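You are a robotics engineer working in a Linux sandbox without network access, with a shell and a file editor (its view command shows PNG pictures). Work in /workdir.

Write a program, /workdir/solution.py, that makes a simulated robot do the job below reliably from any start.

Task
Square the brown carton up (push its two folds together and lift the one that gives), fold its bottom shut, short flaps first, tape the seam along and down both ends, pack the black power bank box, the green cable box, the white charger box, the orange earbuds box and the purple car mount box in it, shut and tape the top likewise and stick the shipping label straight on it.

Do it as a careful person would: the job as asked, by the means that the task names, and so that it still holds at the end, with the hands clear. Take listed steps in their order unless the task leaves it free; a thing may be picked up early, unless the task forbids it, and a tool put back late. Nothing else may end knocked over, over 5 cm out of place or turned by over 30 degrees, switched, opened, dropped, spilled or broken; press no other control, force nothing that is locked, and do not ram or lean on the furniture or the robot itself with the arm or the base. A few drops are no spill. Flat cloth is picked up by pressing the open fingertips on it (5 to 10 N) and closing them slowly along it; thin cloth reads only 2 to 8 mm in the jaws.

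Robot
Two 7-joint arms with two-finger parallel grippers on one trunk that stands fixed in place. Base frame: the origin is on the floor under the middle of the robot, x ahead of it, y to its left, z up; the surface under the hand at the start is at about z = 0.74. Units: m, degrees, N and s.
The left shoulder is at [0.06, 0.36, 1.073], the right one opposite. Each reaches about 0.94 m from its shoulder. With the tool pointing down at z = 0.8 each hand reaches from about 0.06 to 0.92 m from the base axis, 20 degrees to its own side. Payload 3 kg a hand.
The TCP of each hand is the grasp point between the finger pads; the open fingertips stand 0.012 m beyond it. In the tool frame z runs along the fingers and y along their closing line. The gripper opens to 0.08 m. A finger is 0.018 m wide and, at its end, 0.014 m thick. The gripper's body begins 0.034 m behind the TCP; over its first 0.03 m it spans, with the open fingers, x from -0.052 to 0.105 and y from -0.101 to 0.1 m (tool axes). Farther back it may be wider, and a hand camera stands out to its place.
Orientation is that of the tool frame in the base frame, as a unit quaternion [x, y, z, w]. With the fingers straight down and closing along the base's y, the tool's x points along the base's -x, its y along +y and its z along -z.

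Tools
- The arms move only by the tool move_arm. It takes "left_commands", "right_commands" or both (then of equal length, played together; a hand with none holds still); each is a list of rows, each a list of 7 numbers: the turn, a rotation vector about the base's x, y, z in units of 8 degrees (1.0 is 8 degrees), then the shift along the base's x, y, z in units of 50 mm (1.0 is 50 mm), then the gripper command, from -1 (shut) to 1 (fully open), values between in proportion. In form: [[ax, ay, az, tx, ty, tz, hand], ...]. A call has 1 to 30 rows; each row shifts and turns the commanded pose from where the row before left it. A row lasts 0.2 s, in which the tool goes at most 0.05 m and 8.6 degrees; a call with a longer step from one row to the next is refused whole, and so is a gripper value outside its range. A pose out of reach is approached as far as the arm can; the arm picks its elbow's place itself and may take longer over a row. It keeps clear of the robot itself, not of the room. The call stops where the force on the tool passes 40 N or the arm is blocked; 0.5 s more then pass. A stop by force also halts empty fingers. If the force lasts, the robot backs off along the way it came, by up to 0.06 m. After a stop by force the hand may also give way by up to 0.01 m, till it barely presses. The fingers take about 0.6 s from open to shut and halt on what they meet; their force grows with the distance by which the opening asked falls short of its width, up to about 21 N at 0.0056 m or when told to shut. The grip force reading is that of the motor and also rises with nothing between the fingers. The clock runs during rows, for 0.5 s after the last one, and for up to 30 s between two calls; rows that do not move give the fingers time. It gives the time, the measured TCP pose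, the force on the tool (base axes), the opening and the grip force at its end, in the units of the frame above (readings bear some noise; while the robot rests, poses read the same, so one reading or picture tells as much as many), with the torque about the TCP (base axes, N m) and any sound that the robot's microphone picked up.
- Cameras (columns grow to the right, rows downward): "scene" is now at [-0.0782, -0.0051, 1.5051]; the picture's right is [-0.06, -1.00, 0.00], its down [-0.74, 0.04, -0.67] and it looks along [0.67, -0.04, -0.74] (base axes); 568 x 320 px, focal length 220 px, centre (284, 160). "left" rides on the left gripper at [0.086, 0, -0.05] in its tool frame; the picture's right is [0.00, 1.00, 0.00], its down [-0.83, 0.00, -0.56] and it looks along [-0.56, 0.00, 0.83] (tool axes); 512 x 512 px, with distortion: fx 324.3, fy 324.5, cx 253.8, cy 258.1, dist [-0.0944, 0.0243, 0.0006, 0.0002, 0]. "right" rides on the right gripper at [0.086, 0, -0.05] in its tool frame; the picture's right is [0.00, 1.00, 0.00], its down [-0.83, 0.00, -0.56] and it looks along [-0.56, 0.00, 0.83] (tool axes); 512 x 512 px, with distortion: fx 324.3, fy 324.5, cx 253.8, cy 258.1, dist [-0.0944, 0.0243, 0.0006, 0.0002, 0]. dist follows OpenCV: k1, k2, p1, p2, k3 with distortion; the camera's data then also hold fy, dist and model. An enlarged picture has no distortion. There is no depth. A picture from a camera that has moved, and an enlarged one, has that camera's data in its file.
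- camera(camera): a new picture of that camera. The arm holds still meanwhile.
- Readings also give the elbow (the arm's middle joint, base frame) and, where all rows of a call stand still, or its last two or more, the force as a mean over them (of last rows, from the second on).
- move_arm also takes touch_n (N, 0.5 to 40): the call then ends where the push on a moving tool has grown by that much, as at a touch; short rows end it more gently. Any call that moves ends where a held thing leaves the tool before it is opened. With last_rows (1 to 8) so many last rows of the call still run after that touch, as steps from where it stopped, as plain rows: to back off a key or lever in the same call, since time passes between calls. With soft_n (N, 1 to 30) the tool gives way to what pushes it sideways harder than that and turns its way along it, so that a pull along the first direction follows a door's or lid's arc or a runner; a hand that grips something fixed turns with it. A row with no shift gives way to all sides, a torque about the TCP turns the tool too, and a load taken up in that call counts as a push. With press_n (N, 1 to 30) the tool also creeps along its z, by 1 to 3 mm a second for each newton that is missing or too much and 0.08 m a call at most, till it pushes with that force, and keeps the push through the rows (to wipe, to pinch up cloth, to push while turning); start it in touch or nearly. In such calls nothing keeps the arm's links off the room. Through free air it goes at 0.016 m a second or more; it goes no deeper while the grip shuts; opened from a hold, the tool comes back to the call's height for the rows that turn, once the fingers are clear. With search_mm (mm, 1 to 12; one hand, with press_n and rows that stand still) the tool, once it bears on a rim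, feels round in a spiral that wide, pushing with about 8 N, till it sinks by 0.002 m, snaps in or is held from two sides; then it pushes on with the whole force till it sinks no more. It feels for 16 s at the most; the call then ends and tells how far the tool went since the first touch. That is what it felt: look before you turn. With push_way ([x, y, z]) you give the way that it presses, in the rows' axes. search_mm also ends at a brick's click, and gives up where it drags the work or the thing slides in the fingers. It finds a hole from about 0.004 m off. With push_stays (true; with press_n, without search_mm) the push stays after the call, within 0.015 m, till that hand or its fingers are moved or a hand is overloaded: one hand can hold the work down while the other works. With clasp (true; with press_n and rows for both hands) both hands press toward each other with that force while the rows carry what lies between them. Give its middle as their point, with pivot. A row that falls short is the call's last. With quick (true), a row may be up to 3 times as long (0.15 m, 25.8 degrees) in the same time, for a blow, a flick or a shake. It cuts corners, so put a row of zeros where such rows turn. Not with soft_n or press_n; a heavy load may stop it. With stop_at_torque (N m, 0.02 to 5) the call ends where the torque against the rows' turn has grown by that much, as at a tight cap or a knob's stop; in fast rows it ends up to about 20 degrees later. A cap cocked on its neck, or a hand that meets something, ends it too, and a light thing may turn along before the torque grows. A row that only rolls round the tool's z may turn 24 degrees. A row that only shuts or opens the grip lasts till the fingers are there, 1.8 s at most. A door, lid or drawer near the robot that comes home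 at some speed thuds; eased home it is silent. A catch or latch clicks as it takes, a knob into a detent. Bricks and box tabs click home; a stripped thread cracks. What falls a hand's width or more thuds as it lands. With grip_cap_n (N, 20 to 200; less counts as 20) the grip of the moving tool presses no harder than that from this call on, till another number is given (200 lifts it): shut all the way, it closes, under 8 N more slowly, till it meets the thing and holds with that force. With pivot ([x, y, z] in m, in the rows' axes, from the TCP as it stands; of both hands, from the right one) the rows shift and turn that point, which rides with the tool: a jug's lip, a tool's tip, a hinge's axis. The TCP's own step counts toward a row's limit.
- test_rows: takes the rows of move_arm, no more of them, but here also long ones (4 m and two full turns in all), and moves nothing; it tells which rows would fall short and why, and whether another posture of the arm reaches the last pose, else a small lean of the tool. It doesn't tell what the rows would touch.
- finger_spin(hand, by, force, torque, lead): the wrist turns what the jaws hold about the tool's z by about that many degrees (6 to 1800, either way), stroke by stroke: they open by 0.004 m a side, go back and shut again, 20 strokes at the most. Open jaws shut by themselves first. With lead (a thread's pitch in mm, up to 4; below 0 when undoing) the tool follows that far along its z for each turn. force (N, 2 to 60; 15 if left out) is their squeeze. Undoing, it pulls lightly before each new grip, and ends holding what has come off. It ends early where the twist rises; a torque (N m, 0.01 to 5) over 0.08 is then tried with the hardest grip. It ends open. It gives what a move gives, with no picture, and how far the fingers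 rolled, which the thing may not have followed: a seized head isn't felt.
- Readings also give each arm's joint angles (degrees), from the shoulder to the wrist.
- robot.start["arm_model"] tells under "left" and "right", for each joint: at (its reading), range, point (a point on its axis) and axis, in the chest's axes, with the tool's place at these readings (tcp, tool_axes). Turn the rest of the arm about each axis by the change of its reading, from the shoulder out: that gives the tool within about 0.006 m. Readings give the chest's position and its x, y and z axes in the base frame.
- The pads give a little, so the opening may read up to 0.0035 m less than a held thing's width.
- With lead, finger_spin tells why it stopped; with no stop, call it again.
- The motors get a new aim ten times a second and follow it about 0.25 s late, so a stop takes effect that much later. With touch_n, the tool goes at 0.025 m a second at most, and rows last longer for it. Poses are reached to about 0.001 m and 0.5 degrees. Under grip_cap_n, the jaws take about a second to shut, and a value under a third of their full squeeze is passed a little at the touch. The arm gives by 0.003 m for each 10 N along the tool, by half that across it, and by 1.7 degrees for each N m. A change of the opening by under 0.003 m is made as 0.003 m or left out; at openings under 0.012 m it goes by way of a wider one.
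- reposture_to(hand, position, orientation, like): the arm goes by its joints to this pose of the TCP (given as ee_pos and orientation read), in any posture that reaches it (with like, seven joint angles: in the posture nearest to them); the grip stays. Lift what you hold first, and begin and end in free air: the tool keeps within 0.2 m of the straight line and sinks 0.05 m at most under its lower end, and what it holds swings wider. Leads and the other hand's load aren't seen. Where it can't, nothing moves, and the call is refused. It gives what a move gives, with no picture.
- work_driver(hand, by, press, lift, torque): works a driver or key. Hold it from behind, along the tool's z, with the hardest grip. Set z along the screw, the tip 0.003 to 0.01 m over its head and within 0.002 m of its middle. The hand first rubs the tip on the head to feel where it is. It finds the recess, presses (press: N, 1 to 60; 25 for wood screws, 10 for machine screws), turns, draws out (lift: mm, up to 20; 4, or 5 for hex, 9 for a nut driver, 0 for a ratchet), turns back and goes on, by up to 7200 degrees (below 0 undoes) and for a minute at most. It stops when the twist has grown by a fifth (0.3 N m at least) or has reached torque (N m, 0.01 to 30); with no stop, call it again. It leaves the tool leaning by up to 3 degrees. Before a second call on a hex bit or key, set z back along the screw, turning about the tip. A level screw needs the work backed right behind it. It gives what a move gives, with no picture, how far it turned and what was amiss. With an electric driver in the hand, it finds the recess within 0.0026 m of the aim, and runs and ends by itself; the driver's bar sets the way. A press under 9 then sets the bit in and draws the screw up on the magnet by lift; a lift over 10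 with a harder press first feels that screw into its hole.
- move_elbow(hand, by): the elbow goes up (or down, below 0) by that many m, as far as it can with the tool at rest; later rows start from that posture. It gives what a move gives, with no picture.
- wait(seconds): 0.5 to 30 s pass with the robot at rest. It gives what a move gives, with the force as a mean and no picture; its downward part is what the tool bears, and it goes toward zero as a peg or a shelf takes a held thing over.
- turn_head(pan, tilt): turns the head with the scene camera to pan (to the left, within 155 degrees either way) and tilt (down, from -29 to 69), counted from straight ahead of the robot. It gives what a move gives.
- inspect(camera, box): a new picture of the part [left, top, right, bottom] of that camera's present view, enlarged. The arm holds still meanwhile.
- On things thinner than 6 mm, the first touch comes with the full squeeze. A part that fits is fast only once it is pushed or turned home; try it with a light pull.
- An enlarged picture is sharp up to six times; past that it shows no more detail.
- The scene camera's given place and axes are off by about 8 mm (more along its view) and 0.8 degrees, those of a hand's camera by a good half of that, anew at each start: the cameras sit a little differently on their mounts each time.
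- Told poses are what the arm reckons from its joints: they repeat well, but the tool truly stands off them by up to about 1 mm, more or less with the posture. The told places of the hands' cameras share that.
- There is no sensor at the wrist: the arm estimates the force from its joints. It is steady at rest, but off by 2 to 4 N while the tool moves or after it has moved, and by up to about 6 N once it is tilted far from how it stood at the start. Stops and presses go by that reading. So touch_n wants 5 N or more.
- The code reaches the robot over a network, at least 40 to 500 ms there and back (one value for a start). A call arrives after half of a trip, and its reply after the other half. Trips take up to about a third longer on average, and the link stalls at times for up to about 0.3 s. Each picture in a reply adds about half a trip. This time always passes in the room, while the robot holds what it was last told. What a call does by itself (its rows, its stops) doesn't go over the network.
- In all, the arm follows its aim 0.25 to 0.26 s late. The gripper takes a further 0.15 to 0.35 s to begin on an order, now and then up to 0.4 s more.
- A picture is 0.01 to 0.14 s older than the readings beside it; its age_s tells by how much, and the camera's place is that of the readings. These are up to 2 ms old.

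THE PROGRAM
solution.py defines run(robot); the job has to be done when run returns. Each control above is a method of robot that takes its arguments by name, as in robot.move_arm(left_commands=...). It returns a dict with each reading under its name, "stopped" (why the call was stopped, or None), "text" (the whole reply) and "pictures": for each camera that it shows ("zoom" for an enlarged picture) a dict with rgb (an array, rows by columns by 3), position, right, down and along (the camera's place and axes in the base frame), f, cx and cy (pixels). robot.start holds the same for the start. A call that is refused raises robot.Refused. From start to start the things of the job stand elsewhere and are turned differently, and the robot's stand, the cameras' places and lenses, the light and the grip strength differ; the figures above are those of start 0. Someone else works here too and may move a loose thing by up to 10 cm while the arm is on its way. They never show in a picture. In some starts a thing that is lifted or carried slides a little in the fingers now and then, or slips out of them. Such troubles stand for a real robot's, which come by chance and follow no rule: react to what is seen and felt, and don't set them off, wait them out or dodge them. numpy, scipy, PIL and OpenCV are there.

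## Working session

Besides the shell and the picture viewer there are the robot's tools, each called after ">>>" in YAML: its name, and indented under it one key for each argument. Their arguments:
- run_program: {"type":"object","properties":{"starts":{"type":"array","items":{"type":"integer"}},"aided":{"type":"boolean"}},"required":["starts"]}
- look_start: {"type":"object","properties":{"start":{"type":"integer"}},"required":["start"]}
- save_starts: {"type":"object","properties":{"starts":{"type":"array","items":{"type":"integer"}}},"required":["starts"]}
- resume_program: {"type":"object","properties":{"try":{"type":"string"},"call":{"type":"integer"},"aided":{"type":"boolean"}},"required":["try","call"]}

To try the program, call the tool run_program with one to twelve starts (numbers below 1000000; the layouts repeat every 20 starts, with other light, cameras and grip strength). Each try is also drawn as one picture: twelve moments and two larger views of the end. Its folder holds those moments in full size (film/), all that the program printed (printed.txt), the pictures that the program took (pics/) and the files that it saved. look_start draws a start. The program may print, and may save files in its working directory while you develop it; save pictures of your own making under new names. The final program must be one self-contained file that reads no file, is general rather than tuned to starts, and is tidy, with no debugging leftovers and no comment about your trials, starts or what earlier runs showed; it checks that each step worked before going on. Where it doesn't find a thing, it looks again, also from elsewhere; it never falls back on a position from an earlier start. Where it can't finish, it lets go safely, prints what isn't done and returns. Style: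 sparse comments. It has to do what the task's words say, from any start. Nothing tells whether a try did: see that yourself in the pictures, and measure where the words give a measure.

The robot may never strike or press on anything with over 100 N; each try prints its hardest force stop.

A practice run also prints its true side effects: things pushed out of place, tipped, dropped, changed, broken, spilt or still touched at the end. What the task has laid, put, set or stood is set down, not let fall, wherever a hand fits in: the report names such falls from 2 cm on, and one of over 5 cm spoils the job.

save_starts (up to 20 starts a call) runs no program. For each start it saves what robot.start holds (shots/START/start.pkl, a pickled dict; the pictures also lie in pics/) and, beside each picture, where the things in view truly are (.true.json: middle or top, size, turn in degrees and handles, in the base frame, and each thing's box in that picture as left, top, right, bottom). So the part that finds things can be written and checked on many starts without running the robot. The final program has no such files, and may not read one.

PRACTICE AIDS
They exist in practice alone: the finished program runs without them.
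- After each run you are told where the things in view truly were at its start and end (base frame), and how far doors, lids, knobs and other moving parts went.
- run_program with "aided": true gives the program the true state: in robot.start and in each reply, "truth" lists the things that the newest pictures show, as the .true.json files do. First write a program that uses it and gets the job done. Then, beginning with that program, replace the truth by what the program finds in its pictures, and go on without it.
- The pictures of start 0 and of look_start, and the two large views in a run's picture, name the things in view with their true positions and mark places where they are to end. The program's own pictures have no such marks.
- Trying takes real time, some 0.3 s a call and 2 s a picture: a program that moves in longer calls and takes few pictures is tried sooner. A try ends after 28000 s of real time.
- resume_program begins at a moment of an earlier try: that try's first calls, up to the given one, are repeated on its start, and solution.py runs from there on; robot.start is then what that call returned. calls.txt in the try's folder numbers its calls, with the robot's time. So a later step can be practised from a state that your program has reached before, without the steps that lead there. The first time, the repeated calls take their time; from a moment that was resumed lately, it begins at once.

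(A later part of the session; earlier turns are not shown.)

>>> run_program:
  starts: [102,103,104,106,107,109,110,111,115,116,118,119]
  aided: true

```text
start 102: the program ran to its end; ended at 1026 s after 491 calls; force stops 0; side effects: none; picture: runs/092_start102/film.png
truly, at the start (base frame, m): brown carton middle [0.605, 0.14, 0.742], turned -90.0 degrees; black power bank box middle [0.535, 0.35, 0.762], turned -92.0 degrees; brown carton inside top [0.56, 0.14, 0.818], turned -90.0 degrees; green cable box middle [0.62, 0.46, 0.76], turned -92.0 degrees; white charger box middle [0.653, 0.35, 0.765], turned -90.0 degrees; orange earbuds box middle [0.735, 0.46, 0.763], turned -90.0 degrees; purple car mount box middle [0.75, 0.35, 0.765], turned -88.0 degrees; shipping label middle [0.624, -0.395, 0.815], turned -90.0 degrees; picking mat middle [0.635, 0.405, 0.744], turned -90.0 degrees; brown carton back bottom flap middle [0.516, -0.01, 0.751], turned to 0.0 degrees (shut 90.0, open 0.0); brown carton back wall middle [0.605, -0.01, 0.751], turned to 178.0 degrees (shut 90.0, open 0.0); brown carton left bottom flap middle [0.52, 0.175, 0.748], turned to 0.0 degrees (shut 90.0, open 0.0); brown carton back top flap middle [0.694, -0.01, 0.751], turned to 0.0 degrees (shut 90.0, open 0.0); brown carton left wall middle [0.605, 0.175, 0.748], turned to 2.0 degrees (shut 90.0, open 0.0); brown carton front bottom flap middle [0.516, 0.14, 0.742], turned to 0.0 degrees (shut 90.0, open 0.0); red tape gun middle [0.63, -0.235, 0.769], turned 10.0 degrees
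truly, at the end (base frame, m): brown carton middle [0.619, 0.144, 0.792], turned 0.0 degrees; shipping label middle [0.614, 0.032, 0.845], turned -90.0 degrees; label feeder middle [0.65, -0.395, 0.777], turned -90.0 degrees; picking mat middle [0.635, 0.405, 0.744], turned -90.0 degrees; brown carton front top flap middle [0.619, 0.106, 0.843], turned to 90.0 degrees (shut 90.0, open 0.0); brown carton left top flap middle [0.547, 0.068, 0.839], turned to 89.7 degrees (shut 90.0, open 0.0)
truly, parts that move: brown carton back bottom flap turns from 90 (shut) to 0 (open) degrees: 0 at the start, 0 to 90.3 on the way, 90 at the end; brown carton back wall turns from 90 (shut) to 0 (open) degrees: 178 at the start, 45 to 178 on the way, 91.3 at the end; brown carton left bottom flap turns from 90 (shut) to 0 (open) degrees: 0 at the start, 0 to 111.3 on the way, 89.7 at the end; brown carton back top flap turns from 90 (shut) to 0 (open) degrees: 0 at the start, -68.8 to 90.3 on the way, 89.8 at the end; brown carton left wall turns from 90 (shut) to 0 (open) degrees: 2 at the start, 2 to 135 on the way, 88.7 at the end; brown carton front bottom flap turns from 90 (shut) to 0 (open) degrees: 0 at the start, 0 to 90.3 on the way, 90 at the end; brown carton left top flap turns from 90 (shut) to 0 (open) degrees: 0 at the start, -1.5 to 116.9 on the way, 89.7 at the end; brown carton front top flap turns from 90 (shut) to 0 (open) degrees: 0 at the start, -67.9 to 90.3 on the way, 90 at the end
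The carton is packed, taped and labelled.

start 103: the program ran to its end; ended at 797 s after 457 calls; force stops 0; side effects: none; picture: runs/092_start103/film.png
truly, at the start (base frame, m): brown carton middle [0.609, -0.03, 0.742], turned -91.0 degrees; black power bank box middle [0.485, 0.193, 0.762], turned -90.0 degrees; brown carton inside top [0.565, -0.03, 0.818], turned -91.0 degrees; green cable box middle [0.566, 0.306, 0.76], turned -90.0 degrees; white charger box middle [0.603, 0.197, 0.765], turned -88.0 degrees; orange earbuds box middle [0.681, 0.31, 0.763], turned -88.0 degrees; purple car mount box middle [0.7, 0.2, 0.765], turned -86.0 degrees; shipping label middle [0.598, -0.551, 0.815], turned -96.0 degrees; picking mat middle [0.583, 0.251, 0.744], turned -88.0 degrees; brown carton back bottom flap middle [0.519, -0.179, 0.751], turned to 0.0 degrees (shut 90.0, open 0.0); brown carton back wall middle [0.607, -0.18, 0.751], turned to 178.0 degrees (shut 90.0, open 0.0); red tape gun middle [0.596, -0.371, 0.769], turned 13.0 degrees; brown carton back top flap middle [0.696, -0.181, 0.751], turned to 0.0 degrees (shut 90.0, open 0.0); brown carton front bottom flap middle [0.52, -0.029, 0.742], turned to 0.0 degrees (shut 90.0, open 0.0); brown carton left bottom flap middle [0.525, 0.006, 0.748], turned to 0.0 degrees (shut 90.0, open 0.0); brown carton left wall middle [0.61, 0.005, 0.748], turned to 2.0 degrees (shut 90.0, open 0.0)
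truly, at the end (base frame, m): brown carton middle [0.51, -0.004, 0.792], turned -13.0 degrees; orange earbuds box middle [0.57, -0.079, 0.79], turned -13.0 degrees; purple car mount box middle [0.498, -0.06, 0.794], turned -13.0 degrees; shipping label middle [0.598, -0.551, 0.815], turned -96.0 degrees; brown carton back top flap middle [0.486, -0.125, 0.866], turned to 52.7 degrees (shut 90.0, open 0.0); brown carton back wall middle [0.479, -0.154, 0.792], turned to 91.3 degrees (shut 90.0, open 0.0); brown carton left top flap middle [0.423, -0.062, 0.84], turned to 88.1 degrees (shut 90.0, open 0.0); brown carton right top flap middle [0.566, -0.096, 0.84], turned to 88.1 degrees (shut 90.0, open 0.0); red tape gun middle [0.675, -0.217, 0.789], turned 179.0 degrees; picking mat middle [0.583, 0.251, 0.744], turned -88.0 degrees; brown carton front top flap middle [0.503, -0.034, 0.866], turned to 52.8 degrees (shut 90.0, open 0.0); label feeder middle [0.624, -0.553, 0.777], turned -96.0 degrees
truly, parts that move: brown carton back bottom flap turns from 90 (shut) to 0 (open) degrees: 0 at the start, 0 to 90.3 on the way, 90 at the end; brown carton back wall turns from 90 (shut) to 0 (open) degrees: 178 at the start, 45 to 178 on the way, 91.3 at the end; brown carton back top flap turns from 90 (shut) to 0 (open) degrees: 0 at the start, -67.9 to 90.3 on the way, 52.7 at the end; brown carton front bottom flap turns from 90 (shut) to 0 (open) degrees: 0 at the start, 0 to 90.3 on the way, 90 at the end; brown carton left bottom flap turns from 90 (shut) to 0 (open) degrees: 0 at the start, 0 to 112.5 on the way, 89.7 at the end; brown carton left wall turns from 90 (shut) to 0 (open) degrees: 2 at the start, 2 to 135 on the way, 88.7 at the end; brown carton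 right wall turns from 90 (shut) to 0 (open) degrees: 2 at the start, 2 to 135 on the way, 88.7 at the end; brown carton right bottom flap turns from 90 (shut) to 0 (open) degrees: -0 at the start, -0 to 123.3 on the way, 89.7 at the end
Trying again: stopped in row 13 (right hand): the held thing left the tool; the commanded pose is now the measured one
Trying again: the tape gun is not in sight
Trying again: the tape gun is not in sight
Trying again: the tape gun is not in sight
Trying again: the tape gun is not in sight
Stopped: the tape gun is not in sight. Not done: taping its top, sticking the label on.

start 104: the program ran to its end; ended at 122 s after 59 calls; force stops 1, the hardest at 40 N; side effects: none; picture: runs/092_start104/film.png
truly, at the start (base frame, m): brown carton middle [0.655, 0.14, 0.742], turned -90.0 degrees; black power bank box middle [0.585, 0.35, 0.762], turned -92.0 degrees; brown carton inside top [0.61, 0.14, 0.818], turned -90.0 degrees; green cable box middle [0.67, 0.46, 0.76], turned -92.0 degrees; white charger box middle [0.703, 0.35, 0.765], turned -90.0 degrees; orange earbuds box middle [0.785, 0.46, 0.763], turned -90.0 degrees; purple car mount box middle [0.8, 0.35, 0.765], turned -88.0 degrees; shipping label middle [0.674, -0.395, 0.815], turned -90.0 degrees; brown carton back wall middle [0.655, -0.01, 0.751], turned to 178.0 degrees (shut 90.0, open 0.0); brown carton back top flap middle [0.744, -0.01, 0.751], turned to 0.0 degrees (shut 90.0, open 0.0); brown carton back bottom flap middle [0.566, -0.01, 0.751], turned to 0.0 degrees (shut 90.0, open 0.0); picking mat middle [0.685, 0.405, 0.744], turned -90.0 degrees; red tape gun middle [0.68, -0.235, 0.769], turned 10.0 degrees; brown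 carton front top flap middle [0.744, 0.14, 0.742], turned to 0.0 degrees (shut 90.0, open 0.0); brown carton left wall middle [0.655, 0.175, 0.748], turned to 2.0 degrees (shut 90.0, open 0.0); brown carton front bottom flap middle [0.566, 0.14, 0.742], turned to 0.0 degrees (shut 90.0, open 0.0)
truly, at the end (base frame, m): brown carton middle [0.262, 0.295, 0.048], turned -65.0 degrees; black power bank box middle [0.585, 0.35, 0.762], turned -92.0 degrees; green cable box middle [0.67, 0.46, 0.76], turned -92.0 degrees; white charger box middle [0.703, 0.35, 0.765], turned -90.0 degrees; orange earbuds box middle [0.785, 0.46, 0.763], turned -90.0 degrees; purple car mount box middle [0.8, 0.35, 0.765], turned -88.0 degrees; shipping label middle [0.674, -0.395, 0.815], turned -90.0 degrees
truly, parts that move: brown carton back wall turns from 90 (shut) to 0 (open) degrees: 178 at the start, 145.4 to 178 on the way, 145.7 at the end; brown carton back top flap turns from 90 (shut) to 0 (open) degrees: 0 at the start, 0 to 0 on the way, 0 at the end; brown carton back bottom flap turns from 90 (shut) to 0 (open) degrees: 0 at the start, 0 to 0 on the way, 0 at the end; brown carton front top flap turns from 90 (shut) to 0 (open) degrees: 0 at the start, 0 to 0 on the way, 0 at the end; brown carton left wall turns from 90 (shut) to 0 (open) degrees: 2 at the start, 2 to 34.6 on the way, 34.3 at the end; brown carton front bottom flap turns from 90 (shut) to 0 (open) degrees: 0 at the start, 0 to 0 on the way, 0 at the end; brown carton left bottom flap turns from 90 (shut) to 0 (open) degrees: 0 at the start, 0 to 0 on the way, 0 at the end; brown carton left top flap turns from 90 (shut) to 0 (open) degrees: 0 at the start, 0 to 0 on the way, 0 at the end
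Trying again: stopped in row 6 (right hand): the force on the tool passed its limit at 40 N (the readings are from after the stop); the commanded pose is now the measured one
Trying again: the flat carton is not in sight
Stopped: the flat carton is not in sight. Not done: squaring the carton up, folding its bottom shut, taping its bottom, turning it upright, packing the black power bank box, packing the green cable box, packing the white charger box, packing the orange earbuds box, packing the purple car mount box, folding its top shut, taping its top, sticking the label on.

start 106: the program ran to its end; ended at 1216 s after 538 calls; force stops 1, the hardest at 40 N; side effects: none; picture: runs/092_start106/film.png
truly, at the start (base frame, m): brown carton middle [0.607, 0.155, 0.742], turned -84.0 degrees; black power bank box middle [0.588, 0.355, 0.762], turned -93.0 degrees; brown carton inside top [0.563, 0.15, 0.818], turned -84.0 degrees; green cable box middle [0.675, 0.463, 0.76], turned -93.0 degrees; white charger box middle [0.706, 0.352, 0.765], turned -91.0 degrees; orange earbuds box middle [0.79, 0.461, 0.763], turned -91.0 degrees; purple car mount box middle [0.803, 0.35, 0.765], turned -89.0 degrees; shipping label middle [0.693, -0.403, 0.815], turned -85.0 degrees; brown carton back bottom flap middle [0.534, -0.004, 0.751], turned to 0.0 degrees (shut 90.0, open 0.0); brown carton back wall middle [0.623, 0.005, 0.751], turned to 178.0 degrees (shut 90.0, open 0.0); brown carton left bottom flap middle [0.519, 0.181, 0.748], turned to 0.0 degrees (shut 90.0, open 0.0); picking mat middle [0.689, 0.408, 0.744], turned -91.0 degrees; brown carton left wall middle [0.604, 0.189, 0.748], turned to 2.0 degrees (shut 90.0, open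 0.0); brown carton back top flap middle [0.711, 0.015, 0.751], turned to 0.0 degrees (shut 90.0, open 0.0); brown carton front bottom flap middle [0.519, 0.145, 0.742], turned to 0.0 degrees (shut 90.0, open 0.0); brown carton left top flap middle [0.688, 0.198, 0.748], turned to 0.0 degrees (shut 90.0, open 0.0)
truly, at the end (base frame, m): brown carton middle [0.5, 0.03, 0.792], turned 6.0 degrees; black power bank box middle [0.584, -0.02, 0.761], turned -175.0 degrees; orange earbuds box middle [0.582, -0.018, 0.79], turned 6.0 degrees; purple car mount box middle [0.508, -0.024, 0.794], turned 4.0 degrees; shipping label middle [0.693, -0.403, 0.815], turned -85.0 degrees; brown carton back top flap middle [0.518, -0.092, 0.866], turned to 52.8 degrees (shut 90.0, open 0.0); brown carton back wall middle [0.521, -0.123, 0.792], turned to 91.6 degrees (shut 90.0, open 0.0); brown carton left top flap middle [0.437, -0.054, 0.84], turned to 88.2 degrees (shut 90.0, open 0.0)
truly, parts that move: brown carton back bottom flap turns from 90 (shut) to 0 (open) degrees: 0 at the start, 0 to 90.3 on the way, 89.9 at the end; brown carton back wall turns from 90 (shut) to 0 (open) degrees: 178 at the start, 45 to 178 on the way, 91.6 at the end; brown carton left bottom flap turns from 90 (shut) to 0 (open) degrees: 0 at the start, 0 to 112.9 on the way, 89.7 at the end; brown carton left wall turns from 90 (shut) to 0 (open) degrees: 2 at the start, 2 to 135 on the way, 88.4 at the end; brown carton back top flap turns from 90 (shut) to 0 (open) degrees: 0 at the start, -67.5 to 90.3 on the way, 52.8 at the end; brown carton front bottom flap turns from 90 (shut) to 0 (open) degrees: 0 at the start, 0 to 90.3 on the way, 89.9 at the end; brown carton left top flap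 turns from 90 (shut) to 0 (open) degrees: 0 at the start, -1.1 to 125.7 on the way, 88.2 at the end; brown carton front top flap turns from 90 (shut) to 0 (open) degrees: 0 at the start, -69.1 to 90.3 on the way, 50.7 at the end
Trying again: stopped in row 8 (right hand): the force on the tool passed its limit at 40 N (the readings are from after the stop); the commanded pose is now the measured one
Taping was cut short: stopped in row 7 (right hand): the arm was blocked; the commanded pose is now the measured one
Taping was cut short: no tape comes off the gun
Taping was cut short: no tape comes off the gun
Stopped: the tape does not lie all along the seam. Not done: taping its top, sticking the label on.

start 107: the program ran to its end; ended at 826 s after 482 calls; force stops 0; side effects: none; picture: runs/092_start107/film.png
truly, at the start (base frame, m): brown carton middle [0.601, 0.043, 0.742], turned -86.0 degrees; black power bank box middle [0.525, 0.261, 0.762], turned -97.0 degrees; brown carton inside top [0.556, 0.04, 0.818], turned -86.0 degrees; green cable box middle [0.62, 0.362, 0.76], turned -97.0 degrees; white charger box middle [0.642, 0.249, 0.765], turned -95.0 degrees; orange earbuds box middle [0.735, 0.351, 0.763], turned -95.0 degrees; purple car mount box middle [0.739, 0.24, 0.765], turned -93.0 degrees; shipping label middle [0.623, -0.502, 0.815], turned -92.0 degrees; brown carton back bottom flap middle [0.522, -0.112, 0.751], turned to 0.0 degrees (shut 90.0, open 0.0); picking mat middle [0.63, 0.306, 0.744], turned -95.0 degrees; brown carton back wall middle [0.611, -0.106, 0.751], turned to 178.0 degrees (shut 90.0, open 0.0); brown carton back top flap middle [0.699, -0.101, 0.751], turned to 0.0 degrees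 (shut 90.0, open 0.0); brown carton front bottom flap middle [0.512, 0.037, 0.742], turned to 0.0 degrees (shut 90.0, open 0.0); red tape gun middle [0.639, -0.301, 0.769], turned 8.0 degrees; brown carton left bottom flap middle [0.514, 0.073, 0.748], turned to 0.0 degrees (shut 90.0, open 0.0); brown carton left wall middle [0.599, 0.078, 0.748], turned to 2.0 degrees (shut 90.0, open 0.0)
truly, at the end (base frame, m): brown carton middle [0.62, 0.141, 0.792], turned -1.0 degrees; shipping label middle [0.612, 0.028, 0.845], turned -91.0 degrees; label feeder middle [0.649, -0.503, 0.777], turned -92.0 degrees; brown carton left top flap middle [0.547, 0.067, 0.839], turned to 89.7 degrees (shut 90.0, open 0.0); picking mat middle [0.63, 0.306, 0.744], turned -95.0 degrees; brown carton front top flap middle [0.619, 0.103, 0.843], turned to 90.0 degrees (shut 90.0, open 0.0); red tape gun middle [0.648, -0.299, 0.769], turned 10.0 degrees
truly, parts that move: brown carton back bottom flap turns from 90 (shut) to 0 (open) degrees: 0 at the start, 0 to 90.3 on the way, 90 at the end; brown carton back wall turns from 90 (shut) to 0 (open) degrees: 178 at the start, 45 to 178 on the way, 91.7 at the end; brown carton back top flap turns from 90 (shut) to 0 (open) degrees: 0 at the start, -68.1 to 90.3 on the way, 89.9 at the end; brown carton front bottom flap turns from 90 (shut) to 0 (open) degrees: 0 at the start, 0 to 90.3 on the way, 90 at the end; brown carton left bottom flap turns from 90 (shut) to 0 (open) degrees: 0 at the start, 0 to 112.9 on the way, 89.7 at the end; brown carton left wall turns from 90 (shut) to 0 (open) degrees: 2 at the start, 2 to 135 on the way, 88.3 at the end; brown carton right bottom flap turns from 90 (shut) to 0 (open) degrees: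 -0 at the start, -0 to 121.9 on the way, 89.7 at the end; brown carton right wall turns from 90 (shut) to 0 (open) degrees: 2 at the start, 2 to 135 on the way, 88.3 at the end
The carton is packed, taped and labelled.

start 109: the program ran to its end; ended at 662 s after 342 calls; force stops 0; side effects: none; picture: runs/092_start109/film.png
truly, at the start (base frame, m): brown carton middle [0.553, 0.175, 0.742], turned -111.0 degrees; black power bank box middle [0.484, 0.393, 0.762], turned -89.0 degrees; brown carton inside top [0.511, 0.191, 0.818], turned -111.0 degrees; green cable box middle [0.564, 0.507, 0.76], turned -89.0 degrees; white charger box middle [0.602, 0.399, 0.765], turned -87.0 degrees; orange earbuds box middle [0.679, 0.513, 0.763], turned -87.0 degrees; purple car mount box middle [0.699, 0.404, 0.765], turned -85.0 degrees; shipping label middle [0.557, -0.355, 0.815], turned -83.0 degrees; brown carton back top flap middle [0.583, 0.003, 0.751], turned to 0.0 degrees (shut 90.0, open 0.0); brown carton back wall middle [0.5, 0.035, 0.751], turned to 178.0 degrees (shut 90.0, open 0.0); red tape gun middle [0.568, -0.194, 0.769], turned 5.0 degrees; brown carton front top flap middle [0.636, 0.143, 0.742], turned to 0.0 degrees (shut 90.0, open 0.0); brown carton left top flap middle [0.645, 0.177, 0.748], turned to 0.0 degrees (shut 90.0, open 0.0); brown carton back bottom flap middle [0.417, 0.066, 0.751], turned to 0.0 degrees (shut 90.0, open 0.0); brown carton left wall middle [0.565, 0.208, 0.748], turned to 2.0 degrees (shut 90.0, open 0.0); brown carton left bottom flap middle [0.486, 0.238, 0.748], turned to 0.0 degrees (shut 90.0, open 0.0)
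truly, at the end (base frame, m): brown carton middle [0.641, 0.143, 0.866], turned 179.0 degrees; black power bank box middle [0.484, 0.393, 0.762], turned -89.0 degrees; brown carton inside top [0.64, 0.066, 0.911], turned 179.0 degrees; green cable box middle [0.564, 0.507, 0.76], turned -89.0 degrees; white charger box middle [0.602, 0.399, 0.765], turned -87.0 degrees; orange earbuds box middle [0.679, 0.513, 0.763], turned -87.0 degrees; purple car mount box middle [0.699, 0.404, 0.765], turned -85.0 degrees; shipping label middle [0.557, -0.355, 0.815], turned -83.0 degrees; label feeder middle [0.583, -0.352, 0.777], turned -83.0 degrees; brown carton right bottom flap middle [0.564, 0.067, 0.913], turned to 89.7 degrees (shut 90.0, open 0.0); brown carton front bottom flap middle [0.641, 0.105, 0.917], turned to 90.0 degrees (shut 90.0, open 0.0); brown carton right wall middle [0.526, 0.069, 0.866], turned to 88.2 degrees (shut 90.0, open 0.0); picking mat middle [0.582, 0.453, 0.744], turned -87.0 degrees; red tape gun middle [0.567, -0.2, 0.769], turned 5.0 degrees
truly, parts that move: brown carton back top flap turns from 90 (shut) to 0 (open) degrees: 0 at the start, -2 to 1.9 on the way, 1.4 at the end; brown carton back wall turns from 90 (shut) to 0 (open) degrees: 178 at the start, 45 to 178 on the way, 91.8 at the end; brown carton front top flap turns from 90 (shut) to 0 (open) degrees: 0 at the start, 0 to 1.2 on the way, 0.9 at the end; brown carton left top flap turns from 90 (shut) to 0 (open) degrees: 0 at the start, -0.1 to 0.1 on the way, -0.1 at the end; brown carton back bottom flap turns from 90 (shut) to 0 (open) degrees: 0 at the start, 0 to 90.3 on the way, 89.8 at the end; brown carton left wall turns from 90 (shut) to 0 (open) degrees: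 2 at the start, 2 to 135 on the way, 88.2 at the end; brown carton left bottom flap turns from 90 (shut) to 0 (open) degrees: 0 at the start, -0.4 to 114.3 on the way, 89.7 at the end; brown carton front bottom flap turns from 90 (shut) to 0 (open) degrees: 0 at the start, 0 to 90.3 on the way, 90 at the end
Trying again: the fingers slid off the folds
Trying again: row 12 (row 12: the arm is stretched; short by 0.011 m and 2.0 degrees)
Trying again: row 14 (row 14: the arm is stretched; short by 0.026 m and 5.0 degrees)
Trying again: row 14 (row 14: the arm is stretched; short by 0.028 m and 6.0 degrees)
Trying again: row 14 (row 14: the arm is stretched; short by 0.028 m and 6.0 degrees)
Trying again: row 12 (row 12: the arm is stretched; short by 0.009 m and 2.0 degrees)
Stopped: row 13 (row 13: the arm is stretched; short by 0.028 m and 5.0 degrees). Not done: taping its bottom, turning it upright, packing the black power bank box, packing the green cable box, packing the white charger box, packing the orange earbuds box, packing the purple car mount box, folding its top shut, taping its top, sticking the label on.

start 110: the program ran to its end; ended at 945 s after 543 calls; force stops 0; side effects: green cable box was let fall 2 cm into its place; picture: runs/092_start110/film.png
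truly, at the start (base frame, m): brown carton middle [0.501, 0.016, 0.742], turned -105.0 degrees; black power bank box middle [0.427, 0.241, 0.762], turned -87.0 degrees; brown carton inside top [0.458, 0.027, 0.818], turned -105.0 degrees; green cable box middle [0.502, 0.358, 0.76], turned -87.0 degrees; white charger box middle [0.545, 0.251, 0.765], turned -85.0 degrees; orange earbuds box middle [0.617, 0.367, 0.763], turned -85.0 degrees; purple car mount box middle [0.641, 0.259, 0.765], turned -83.0 degrees; shipping label middle [0.519, -0.503, 0.815], turned -92.0 degrees; brown carton back top flap middle [0.55, -0.152, 0.751], turned to 0.0 degrees (shut 90.0, open 0.0); brown carton back wall middle [0.464, -0.129, 0.751], turned to 178.0 degrees (shut 90.0, open 0.0); brown carton front top flap middle [0.587, -0.007, 0.742], turned to 0.0 degrees (shut 90.0, open 0.0); brown carton back bottom flap middle [0.378, -0.107, 0.751], turned to 0.0 degrees (shut 90.0, open 0.0); brown carton left top flap middle [0.592, 0.028, 0.748], turned to 0.0 degrees (shut 90.0, open 0.0); brown carton left wall middle [0.51, 0.05, 0.748], turned to 2.0 degrees (shut 90.0, open 0.0); brown carton front bottom flap middle [0.415, 0.038, 0.742], turned to 0.0 degrees (shut 90.0, open 0.0); red tape gun middle [0.531, -0.335, 0.769], turned 7.0 degrees
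truly, at the end (base frame, m): brown carton middle [0.363, -0.029, 0.792], turned 9.0 degrees; black power bank box middle [0.448, -0.07, 0.761], turned -173.0 degrees; orange earbuds box middle [0.445, -0.075, 0.79], turned 7.0 degrees; purple car mount box middle [0.373, -0.085, 0.795], turned 6.0 degrees; shipping label middle [0.625, -0.603, 0.815], turned -90.0 degrees; brown carton back top flap middle [0.384, -0.15, 0.867], turned to 52.2 degrees (shut 90.0, open 0.0); red tape gun middle [0.539, -0.355, 0.769], turned 12.0 degrees; brown carton back wall middle [0.389, -0.18, 0.793], turned to 90.9 degrees (shut 90.0, open 0.0); picking mat middle [0.522, 0.304, 0.744], turned -85.0 degrees; brown carton right top flap middle [0.449, -0.094, 0.841], turned to 87.7 degrees (shut 90.0, open 0.0); brown carton left top flap middle [0.303, -0.115, 0.841], turned to 87.7 degrees (shut 90.0, open 0.0); brown carton front top flap middle [0.368, -0.059, 0.866], turned to 52.7 degrees (shut 90.0, open 0.0)
truly, parts that move: brown carton back top flap turns from 90 (shut) to 0 (open) degrees: 0 at the start, -69.3 to 90.3 on the way, 52.2 at the end; brown carton back wall turns from 90 (shut) to 0 (open) degrees: 178 at the start, 45 to 178 on the way, 90.9 at the end; brown carton front top flap turns from 90 (shut) to 0 (open) degrees: 0 at the start, -68 to 90.3 on the way, 52.7 at the end; brown carton back bottom flap turns from 90 (shut) to 0 (open) degrees: 0 at the start, 0 to 90.3 on the way, 89.8 at the end; brown carton left top flap turns from 90 (shut) to 0 (open) degrees: 0 at the start, -0.5 to 120.6 on the way, 87.7 at the end; brown carton left wall turns from 90 (shut) to 0 (open) degrees: 2 at the start, 2 to 135 on the way, 89.1 at the end;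 brown carton front bottom flap turns from 90 (shut) to 0 (open) degrees: 0 at the start, 0 to 90.3 on the way, 89.9 at the end; brown carton right top flap turns from 90 (shut) to 0 (open) degrees: -0 at the start, -0 to 115.2 on the way, 87.7 at the end
Taping was cut short: stopped in row 5 (right hand): the arm was blocked; the commanded pose is now the measured one
Taping was cut short: no tape comes off the gun
Trying again: stopped in row 6 (right hand): the held thing left the tool; the commanded pose is now the measured one
Taping was cut short: no tape comes off the gun
Stopped: the tape does not lie all along the seam. Not done: taping its top, sticking the label on.

start 111: the program ran to its end; ended at 852 s after 486 calls; force stops 0; side effects: none; picture: runs/092_start111/film.png
truly, at the start (base frame, m): brown carton middle [0.605, 0.09, 0.742], turned -90.0 degrees; black power bank box middle [0.535, 0.3, 0.762], turned -92.0 degrees; brown carton inside top [0.56, 0.09, 0.818], turned -90.0 degrees; green cable box middle [0.62, 0.41, 0.76], turned -92.0 degrees; white charger box middle [0.653, 0.3, 0.765], turned -90.0 degrees; orange earbuds box middle [0.735, 0.41, 0.763], turned -90.0 degrees; purple car mount box middle [0.75, 0.3, 0.765], turned -88.0 degrees; shipping label middle [0.624, -0.445, 0.815], turned -90.0 degrees; brown carton back bottom flap middle [0.516, -0.06, 0.751], turned to 0.0 degrees (shut 90.0, open 0.0); brown carton back wall middle [0.605, -0.06, 0.751], turned to 178.0 degrees (shut 90.0, open 0.0); brown carton front bottom flap middle [0.516, 0.09, 0.742], turned to 0.0 degrees (shut 90.0, open 0.0); brown carton left bottom flap middle [0.52, 0.125, 0.748], turned to 0.0 degrees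 (shut 90.0, open 0.0); brown carton back top flap middle [0.694, -0.06, 0.751], turned to 0.0 degrees (shut 90.0, open 0.0); brown carton left wall middle [0.605, 0.125, 0.748], turned to 2.0 degrees (shut 90.0, open 0.0); picking mat middle [0.635, 0.355, 0.744], turned -90.0 degrees; brown carton front top flap middle [0.694, 0.09, 0.742], turned to 0.0 degrees (shut 90.0, open 0.0)
truly, at the end (base frame, m): brown carton middle [0.62, 0.141, 0.792], turned -1.0 degrees; shipping label middle [0.614, 0.028, 0.845], turned -92.0 degrees; label feeder middle [0.65, -0.445, 0.777], turned -90.0 degrees; picking mat middle [0.635, 0.355, 0.744], turned -90.0 degrees; brown carton left top flap middle [0.546, 0.067, 0.839], turned to 89.7 degrees (shut 90.0, open 0.0); brown carton front top flap middle [0.619, 0.103, 0.843], turned to 90.0 degrees (shut 90.0, open 0.0); red tape gun middle [0.637, -0.291, 0.769], turned 14.0 degrees
truly, parts that move: brown carton back bottom flap turns from 90 (shut) to 0 (open) degrees: 0 at the start, 0 to 90.3 on the way, 90 at the end; brown carton back wall turns from 90 (shut) to 0 (open) degrees: 178 at the start, 45 to 178 on the way, 91.3 at the end; brown carton front bottom flap turns from 90 (shut) to 0 (open) degrees: 0 at the start, 0 to 90.3 on the way, 90 at the end; brown carton left bottom flap turns from 90 (shut) to 0 (open) degrees: 0 at the start, 0 to 111.3 on the way, 89.7 at the end; brown carton back top flap turns from 90 (shut) to 0 (open) degrees: 0 at the start, -68.3 to 90.3 on the way, 89.8 at the end; brown carton left wall turns from 90 (shut) to 0 (open) degrees: 2 at the start, 2 to 135 on the way, 88.7 at the end; brown carton front top flap turns from 90 (shut) to 0 (open) degrees: 0 at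 the start, -68 to 90.3 on the way, 90 at the end; brown carton left top flap turns from 90 (shut) to 0 (open) degrees: 0 at the start, 0 to 129.1 on the way, 89.7 at the end
The carton is packed, taped and labelled.

start 115: the program ran to its end; ended at 885 s after 486 calls; force stops 0; side effects: green cable box was let fall 2 cm into its place; picture: runs/092_start115/film.png
truly, at the start (base frame, m): brown carton middle [0.595, 0.192, 0.742], turned -89.0 degrees; black power bank box middle [0.535, 0.4, 0.762], turned -92.0 degrees; brown carton inside top [0.55, 0.191, 0.818], turned -89.0 degrees; green cable box middle [0.62, 0.51, 0.76], turned -92.0 degrees; white charger box middle [0.653, 0.4, 0.765], turned -90.0 degrees; orange earbuds box middle [0.735, 0.51, 0.763], turned -90.0 degrees; purple car mount box middle [0.75, 0.4, 0.765], turned -88.0 degrees; shipping label middle [0.624, -0.345, 0.815], turned -90.0 degrees; brown carton back bottom flap middle [0.509, 0.041, 0.751], turned to 0.0 degrees (shut 90.0, open 0.0); brown carton back wall middle [0.597, 0.042, 0.751], turned to 178.0 degrees (shut 90.0, open 0.0); picking mat middle [0.635, 0.455, 0.744], turned -90.0 degrees; brown carton back top flap middle [0.686, 0.044, 0.751], turned to 0.0 degrees (shut 90.0, open 0.0); brown carton front bottom flap middle [0.506, 0.191, 0.742], turned to 0.0 degrees (shut 90.0, open 0.0); brown carton left bottom flap middle [0.509, 0.226, 0.748], turned to 0.0 degrees (shut 90.0, open 0.0); red tape gun middle [0.633, -0.175, 0.769], turned 8.0 degrees; brown carton left wall middle [0.594, 0.227, 0.748], turned to 2.0 degrees (shut 90.0, open 0.0)
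truly, at the end (base frame, m): brown carton middle [0.618, 0.144, 0.792], turned 0.0 degrees; shipping label middle [0.613, 0.032, 0.845], turned -91.0 degrees; label feeder middle [0.65, -0.345, 0.777], turned -90.0 degrees; brown carton front top flap middle [0.618, 0.106, 0.843], turned to 90.0 degrees (shut 90.0, open 0.0); brown carton left top flap middle [0.546, 0.069, 0.839], turned to 89.7 degrees (shut 90.0, open 0.0); picking mat middle [0.635, 0.455, 0.744], turned -90.0 degrees
truly, parts that move: brown carton back bottom flap turns from 90 (shut) to 0 (open) degrees: 0 at the start, 0 to 90.3 on the way, 90 at the end; brown carton back wall turns from 90 (shut) to 0 (open) degrees: 178 at the start, 45 to 178 on the way, 91.3 at the end; brown carton back top flap turns from 90 (shut) to 0 (open) degrees: 0 at the start, -68.6 to 90.3 on the way, 89.9 at the end; brown carton front bottom flap turns from 90 (shut) to 0 (open) degrees: 0 at the start, 0 to 90.3 on the way, 90 at the end; brown carton left bottom flap turns from 90 (shut) to 0 (open) degrees: 0 at the start, 0 to 111.3 on the way, 89.7 at the end; brown carton left wall turns from 90 (shut) to 0 (open) degrees: 2 at the start, 2 to 135 on the way, 88.7 at the end; brown carton left top flap turns from 90 (shut) to 0 (open) degrees: 0 at the start, 0 to 119.1 on the way, 89.7 at the end; brown carton front top flap turns from 90 (shut) to 0 (open) degrees: 0 at the start, -68.1 to 90.3 on the way, 90 at the end
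The carton is packed, taped and labelled.

start 116: the program ran to its end; ended at 885 s after 488 calls; force stops 1, the hardest at 40 N; side effects: none; picture: runs/092_start116/film.png
truly, at the start (base frame, m): brown carton middle [0.455, 0.04, 0.742], turned -90.0 degrees; black power bank box middle [0.385, 0.25, 0.762], turned -92.0 degrees; brown carton inside top [0.41, 0.04, 0.818], turned -90.0 degrees; green cable box middle [0.47, 0.36, 0.76], turned -92.0 degrees; white charger box middle [0.503, 0.25, 0.765], turned -90.0 degrees; orange earbuds box middle [0.585, 0.36, 0.763], turned -90.0 degrees; purple car mount box middle [0.6, 0.25, 0.765], turned -88.0 degrees; shipping label middle [0.474, -0.495, 0.815], turned -90.0 degrees; leaflet middle [0.79, -0.035, 0.873], turned -90.0 degrees; picking mat middle [0.485, 0.305, 0.744], turned -90.0 degrees; brown carton back top flap middle [0.544, -0.11, 0.751], turned to 0.0 degrees (shut 90.0, open 0.0); red tape gun middle [0.48, -0.335, 0.769], turned 10.0 degrees; brown carton back wall middle [0.455, -0.11, 0.751], turned to 178.0 degrees (shut 90.0, open 0.0); blue polishing cloth middle [0.759, 0.474, 0.758], its own corners [[0.699, 0.547, 0.749], [0.737, 0.465, 0.741], [0.746, 0.419, 0.744], [0.812, 0.554, 0.741]], 26% lying open; brown carton front top flap middle [0.544, 0.04, 0.742], turned to 0.0 degrees (shut 90.0, open 0.0); brown carton left top flap middle [0.54, 0.075, 0.748], turned to 0.0 degrees (shut 90.0, open 0.0)
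truly, at the end (base frame, m): brown carton middle [0.557, 0.143, 0.792], turned -1.0 degrees; shipping label middle [0.549, 0.031, 0.845], turned -91.0 degrees; red tape gun middle [0.465, -0.337, 0.769], turned 14.0 degrees; label feeder middle [0.5, -0.495, 0.777], turned -90.0 degrees; picking mat middle [0.485, 0.305, 0.744], turned -90.0 degrees; brown carton front top flap middle [0.556, 0.105, 0.843], turned to 90.0 degrees (shut 90.0, open 0.0); brown carton left top flap middle [0.483, 0.069, 0.839], turned to 89.7 degrees (shut 90.0, open 0.0)
truly, parts that move: brown carton back top flap turns from 90 (shut) to 0 (open) degrees: 0 at the start, -69.1 to 90.3 on the way, 89.9 at the end; brown carton back wall turns from 90 (shut) to 0 (open) degrees: 178 at the start, 45 to 178 on the way, 91.1 at the end; brown carton front top flap turns from 90 (shut) to 0 (open) degrees: 0 at the start, -68.8 to 90.3 on the way, 90 at the end; brown carton left top flap turns from 90 (shut) to 0 (open) degrees: 0 at the start, -1.5 to 118.9 on the way, 89.7 at the end; brown carton right top flap turns from 90 (shut) to 0 (open) degrees: -0 at the start, -0 to 116.4 on the way, 89.7 at the end; brown carton right wall turns from 90 (shut) to 0 (open) degrees: 2 at the start, 2 to 135 on the way, 88.9 at the end; brown carton right bottom flap turns from 90 (shut) to 0 (open) degrees: -0 at the start, -0 to 122.6 on the way, 89.7 at the end; brown carton back bottom flap turns from 90 (shut) to 0 (open) degrees: 0 at the start, 0 to 90.3 on the way, 90 at the end
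The carton is packed, taped and labelled.

start 118: the program ran to its end; ended at 1038 s after 528 calls; force stops 1, the hardest at 41 N; side effects: none; picture: runs/092_start118/film.png
truly, at the start (base frame, m): brown carton middle [0.698, 0.043, 0.742], turned -81.0 degrees; black power bank box middle [0.592, 0.25, 0.762], turned -90.0 degrees; brown carton inside top [0.654, 0.036, 0.818], turned -81.0 degrees; green cable box middle [0.674, 0.362, 0.76], turned -90.0 degrees; white charger box middle [0.71, 0.253, 0.765], turned -88.0 degrees; orange earbuds box middle [0.789, 0.366, 0.763], turned -88.0 degrees; purple car mount box middle [0.807, 0.256, 0.765], turned -86.0 degrees; shipping label middle [0.674, -0.495, 0.815], turned -90.0 degrees; brown carton back bottom flap middle [0.635, -0.119, 0.751], turned to 0.0 degrees (shut 90.0, open 0.0); picking mat middle [0.69, 0.308, 0.744], turned -88.0 degrees; brown carton front bottom flap middle [0.611, 0.029, 0.742], turned to 0.0 degrees (shut 90.0, open 0.0); brown carton left bottom flap middle [0.609, 0.064, 0.748], turned to 0.0 degrees (shut 90.0, open 0.0); brown carton back wall middle [0.723, -0.104, 0.751], turned to 178.0 degrees (shut 90.0, open 0.0); brown carton left wall middle [0.693, 0.078, 0.748], turned to 2.0 degrees (shut 90.0, open 0.0); red tape gun middle [0.691, -0.31, 0.769], turned 8.0 degrees; brown carton left top flap middle [0.776, 0.092, 0.748], turned to 0.0 degrees (shut 90.0, open 0.0)
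truly, at the end (base frame, m): brown carton middle [0.524, 0.053, 0.792], turned 35.0 degrees; green cable box middle [0.499, -0.03, 0.759], turned 32.0 degrees; shipping label middle [0.674, -0.495, 0.815], turned -90.0 degrees; brown carton left top flap middle [0.508, -0.05, 0.841], turned to 87.4 degrees (shut 90.0, open 0.0)
truly, parts that move: brown carton back bottom flap turns from 90 (shut) to 0 (open) degrees: 0 at the start, 0 to 90.3 on the way, 89.6 at the end; brown carton front bottom flap turns from 90 (shut) to 0 (open) degrees: 0 at the start, 0 to 90.3 on the way, 89.7 at the end; brown carton left bottom flap turns from 90 (shut) to 0 (open) degrees: 0 at the start, 0 to 114.6 on the way, 89.7 at the end; brown carton back wall turns from 90 (shut) to 0 (open) degrees: 178 at the start, 45 to 178 on the way, 91.3 at the end; brown carton left wall turns from 90 (shut) to 0 (open) degrees: 2 at the start, 2 to 135 on the way, 88.7 at the end; brown carton left top flap turns from 90 (shut) to 0 (open) degrees: 0 at the start, -1.5 to 113.8 on the way, 87.4 at the end; brown carton right bottom flap turns from 90 (shut) to 0 (open) degrees: -0 at the start, -0 to 120.2 on the way, 89.7 at the end; brown carton right wall turns from 90 (shut) to 0 (open) degrees: 2 at the start, 2 to 135 on the way, 88.5 at the end
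Taping was cut short: stopped in row 5 (right hand): the arm was blocked; the commanded pose is now the measured one
Taping was cut short: stopped in row 5 (right hand): the arm was blocked (hand on something outside); the commanded pose is now the measured one
Taping was cut short: stopped in row 8 (left hand): the force on the tool passed its limit at 41 N (the readings are from after the stop); the commanded pose is now the measured one
Stopped: the tape gun is not back in its place. Not done: taping its top, sticking the label on.

start 119: the program ran to its end; ended at 268 s after 147 calls; force stops 0; side effects: order carton right is still touched; picture: runs/092_start119/film.png
truly, at the start (base frame, m): brown carton middle [0.484, 0.021, 0.742], turned -81.0 degrees; black power bank box middle [0.431, 0.249, 0.762], turned -91.0 degrees; brown carton inside top [0.44, 0.014, 0.818], turned -81.0 degrees; green cable box middle [0.514, 0.361, 0.76], turned -91.0 degrees; white charger box middle [0.549, 0.251, 0.765], turned -89.0 degrees; orange earbuds box middle [0.629, 0.363, 0.763], turned -89.0 degrees; purple car mount box middle [0.646, 0.253, 0.765], turned -87.0 degrees; shipping label middle [0.5, -0.502, 0.815], turned -88.0 degrees; brown carton back top flap middle [0.597, -0.112, 0.751], turned to 0.0 degrees (shut 90.0, open 0.0); leaflet middle [0.885, -0.019, 0.873], turned -90.0 degrees; picking mat middle [0.53, 0.306, 0.744], turned -89.0 degrees; brown carton back wall middle [0.509, -0.127, 0.751], turned to 178.0 degrees (shut 90.0, open 0.0); red tape gun middle [0.539, -0.305, 0.769], turned 11.0 degrees; brown carton front top flap middle [0.572, 0.036, 0.742], turned to 0.0 degrees (shut 90.0, open 0.0);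 brown carton left top flap middle [0.562, 0.07, 0.748], turned to 0.0 degrees (shut 90.0, open 0.0); brown carton back bottom flap middle [0.421, -0.141, 0.751], turned to 0.0 degrees (shut 90.0, open 0.0)
truly, at the end (base frame, m): brown carton middle [0.236, 0.072, 0.826], turned -179.0 degrees; black power bank box middle [0.431, 0.249, 0.762], turned -91.0 degrees; brown carton inside top [0.209, -0.004, 0.862], turned -179.0 degrees; green cable box middle [0.514, 0.361, 0.76], turned -91.0 degrees; white charger box middle [0.549, 0.251, 0.765], turned -89.0 degrees; orange earbuds box middle [0.629, 0.363, 0.763], turned -89.0 degrees; purple car mount box middle [0.646, 0.253, 0.765], turned -87.0 degrees; shipping label middle [0.5, -0.502, 0.815], turned -88.0 degrees; label feeder middle [0.525, -0.501, 0.777], turned -88.0 degrees; red tape gun middle [0.544, -0.309, 0.769], turned 14.0 degrees; picking mat middle [0.53, 0.306, 0.744], turned -89.0 degrees
truly, parts that move: brown carton back top flap turns from 90 (shut) to 0 (open) degrees: 0 at the start, -2.4 to 0.7 on the way, 0.6 at the end; brown carton back wall turns from 90 (shut) to 0 (open) degrees: 178 at the start, 45 to 178 on the way, 91 at the end; brown carton front top flap turns from 90 (shut) to 0 (open) degrees: 0 at the start, 0 to 0.7 on the way, 0.7 at the end; brown carton left top flap turns from 90 (shut) to 0 (open) degrees: 0 at the start, 0 to 0 on the way, 0 at the end; brown carton back bottom flap turns from 90 (shut) to 0 (open) degrees: 0 at the start, 0 to 90.3 on the way, 89.6 at the end; brown carton right wall turns from 90 (shut) to 0 (open) degrees: 2 at the start, 2 to 135 on the way, 89 at the end; brown carton right bottom flap turns from 90 (shut) to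 0 (open) degrees: -0 at the start, -0 to 120.8 on the way, 89.7 at the end; brown carton right top flap turns from 90 (shut) to 0 (open) degrees: -0 at the start, -0 to -0 on the way, 0 at the end
Taping was cut short: no tape comes off the gun
Stopped: the carton is not in sight. Not done: taping its bottom, turning it upright, packing the black power bank box, packing the green cable box, packing the white charger box, packing the orange earbuds box, packing the purple car mount box, folding its top shut, taping its top, sticking the label on.
```

```bash
cd /workdir
for r in 102 107 111 115 116 103 104 106 109 110 118 119; do echo "--- $r"; awk '/^=====/{st=$2} /^#[0-9]+/{n=$1} /!!|extra/{print n, st, $0}' runs/092_start$r/log.txt | sed -E 's/ +/ /g; s/; the commanded pose.*//; s/\(the readings are.*//; s/stopped in //; s/extra \{.stopped.: .//' | grep -v "Stuck('row\|Stuck('stopped" | cut -c1-135 | head -14; done
```

```text
--- 102
#275 pack still orange [0.735,0.46] 0 s1.44 err [0,0] 0.2 t0 !! no
--- 107
--- 111
#223 pack still green [0.621,0.411] -2 s1.45 err [1,1] 0.1 t0 !! no
--- 115
#283 pack row 2 (left hand): the force on the tool changed by as much as was asked
#300 pack still purple [0.751,0.4] 2 s1.39 err [1,0] -0.1 t0 !! no
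--- 116
#146 stow_gun row 4 (right hand): the force on the tool passed its limit at 40 N 
#269 pack row 5 (left hand): the force on the tool changed by as much as was asked
#272 pack saw orange [0.546,0.322] -7 s1.53 err [-2,-1] 0.7 t0 !! moved 0.053 7
--- 103
#362 take_gun row 13 (right hand): the held thing left the tool
#383 take_gun !! take_gun Stuck('the tape gun is not in sight') 
#400 take_gun !! take_gun Stuck('the tape gun is not in sight') 
#417 take_gun !! take_gun Stuck('the tape gun is not in sight') 
#434 take_gun !! take_gun Stuck('the tape gun is not in sight') 
#451 take_gun !! take_gun Stuck('the tape gun is not in sight') 
--- 104
#36 open_blank row 6 (right hand): the force on the tool passed its limit at 40 N 
#39 open_blank !! #40 heard thud, thud, thud, thud
#42 open_blank !! open_blank Stuck('the flat carton is not in sight') 
#50 open_blank !! open_blank Stuck('the flat carton is not in sight') 
--- 106
#326 unsplay row 8 (right hand): the force on the tool passed its limit at 40 N 
#376 tape_far_end row 7 (right hand): the arm was blocked
#398 stow_gun tape xxx.....x.... !!
#442 tape_far_end !! tape_far_end Stuck('no tape comes off the gun') 
#444 stow_gun !! reposture_to was refused (it found no way there; nothing moved)
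#455 stow_gun carton [0.565,-0.021] -11.7 flaps [47,54,88,88] looks 4 err [2,-1] 0.3 true [None,53,None,None] !! moved 0.048 3
#462 stow_gun tape xxxxxxxxx..xx !!
#466 stow_gun carton [0.56,-0.029] -7.1 flaps [67,76,85,90] looks 4 err [2,-1] -0.1 true [53,53,88,88] !! moved 0.054 3
#508 tape_far_end !! tape_far_end Stuck('no tape comes off the gun') 
#522 stow_gun carton [0.512,-0.022] -8.3 flaps [41,54,88,87] looks 4 err [2,-1] -0.3 true [42,53,None,None] !! moved 0.049 1
#529 stow_gun tape xxxxxxxxx..xx !!
#532 stow_gun !! seal Stuck('the tape does not lie all along the seam') 
--- 109
#35 open_blank !! open_blank Stuck('the fingers slid off the folds') 
#194 stow_gun tape xxxxxxxxxxx.. !!
#200 stow_gun carton [0.638,0.068] -1.5 flaps [91,91,91,90] looks 4 err [-2,2] -0.5 true [90,90,90,None] !! moved 0.137 9
#223 take_gun extra {'right hand out of reach, approached as far as the arm can': 'row 12 (row 12: the arm is stretched; short by 0.011
#243 take_gun extra {'right hand out of reach, approached as far as the arm can': 'row 14 (row 14: the arm is stretched; short by 0.026
#262 take_gun extra {'right hand out of reach, approached as far as the arm can': 'row 14 (row 14: the arm is stretched; short by 0.028
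#282 take_gun extra {'right hand out of reach, approached as far as the arm can': 'row 14 (row 14: the arm is stretched; short by 0.028
#311 take_gun extra {'right hand out of reach, approached as far as the arm can': 'row 12 (row 12: the arm is stretched; short by 0.009
#330 take_gun extra {'right hand out of reach, approached as far as the arm can': 'row 13 (row 13: the arm is stretched; short by 0.028
--- 110
#282 pack row 2 (left hand): the force on the tool changed by as much as was asked
#367 tape_far_end row 5 (right hand): the arm was blocked
#370 stow_gun row 29 (right hand): the held thing left the tool
#373 stow_gun saw tape [0.522,-0.421] -57 s0.80 err [-1,-1] 0.5 t0 !! moved 0.083 65
#401 stow_gun tape xx......x.... !!
#432 tape_far_end !! tape_far_end Stuck('no tape comes off the gun') 
#446 stow_gun carton [0.437,-0.05] -0.1 flaps [53,52,80,87] looks 4 err [2,-1] -0.1 true [None,52,88,88] !! moved 0.031 16
#453 stow_gun tape xxxxxxxxx..xx !!
#457 stow_gun carton [0.429,-0.064] 5.1 flaps [89,92,78,87] looks 4 err [2,0] 0.1 true [53,53,88,88] !! moved 0.038 15
#470 take_gun row 6 (right hand): the held thing left the tool
#512 tape_far_end !! tape_far_end Stuck('no tape comes off the gun') 
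#526 stow_gun carton [0.388,-0.073] -7.2 flaps [41,53,48,87] looks 4 err [3,0] -0.2 true [41,52,87,88] !! moved 0.042 12
#533 stow_gun tape xxxxxxxxx..xx !!
#537 stow_gun !! seal Stuck('the tape does not lie all along the seam') 
--- 118
#366 tape_far_end row 5 (right hand): the arm was blocked
#385 stow_gun tape xx....xxx.... !!
#403 tape_far_end row 5 (right hand): the arm was blocked (hand on something outside)
#416 stow_gun carton [0.562,-0.046] 1.4 flaps [53,53,77,88] looks 4 err [0,1] 0.4 true [None,53,88,None] !! moved 0.030 14
#423 stow_gun tape xx......x.... !!
#427 stow_gun carton [0.505,0.09] 0.9 flaps [104,82,95,84] looks 4 err [-41,150] -4.1 true [None,53,88,88] !! moved 0.125 11
#445 tape_far_end row 8 (left hand): the force on the tool passed its limit at 41 N 
#522 stow_gun !! stow_gun Stuck('the tape gun is not back in its place') 
--- 119
#123 tape_far_end !! tape_far_end Stuck('no tape comes off the gun') 
#138 stow_gun !! seal Stuck('the carton is not in sight') 
```

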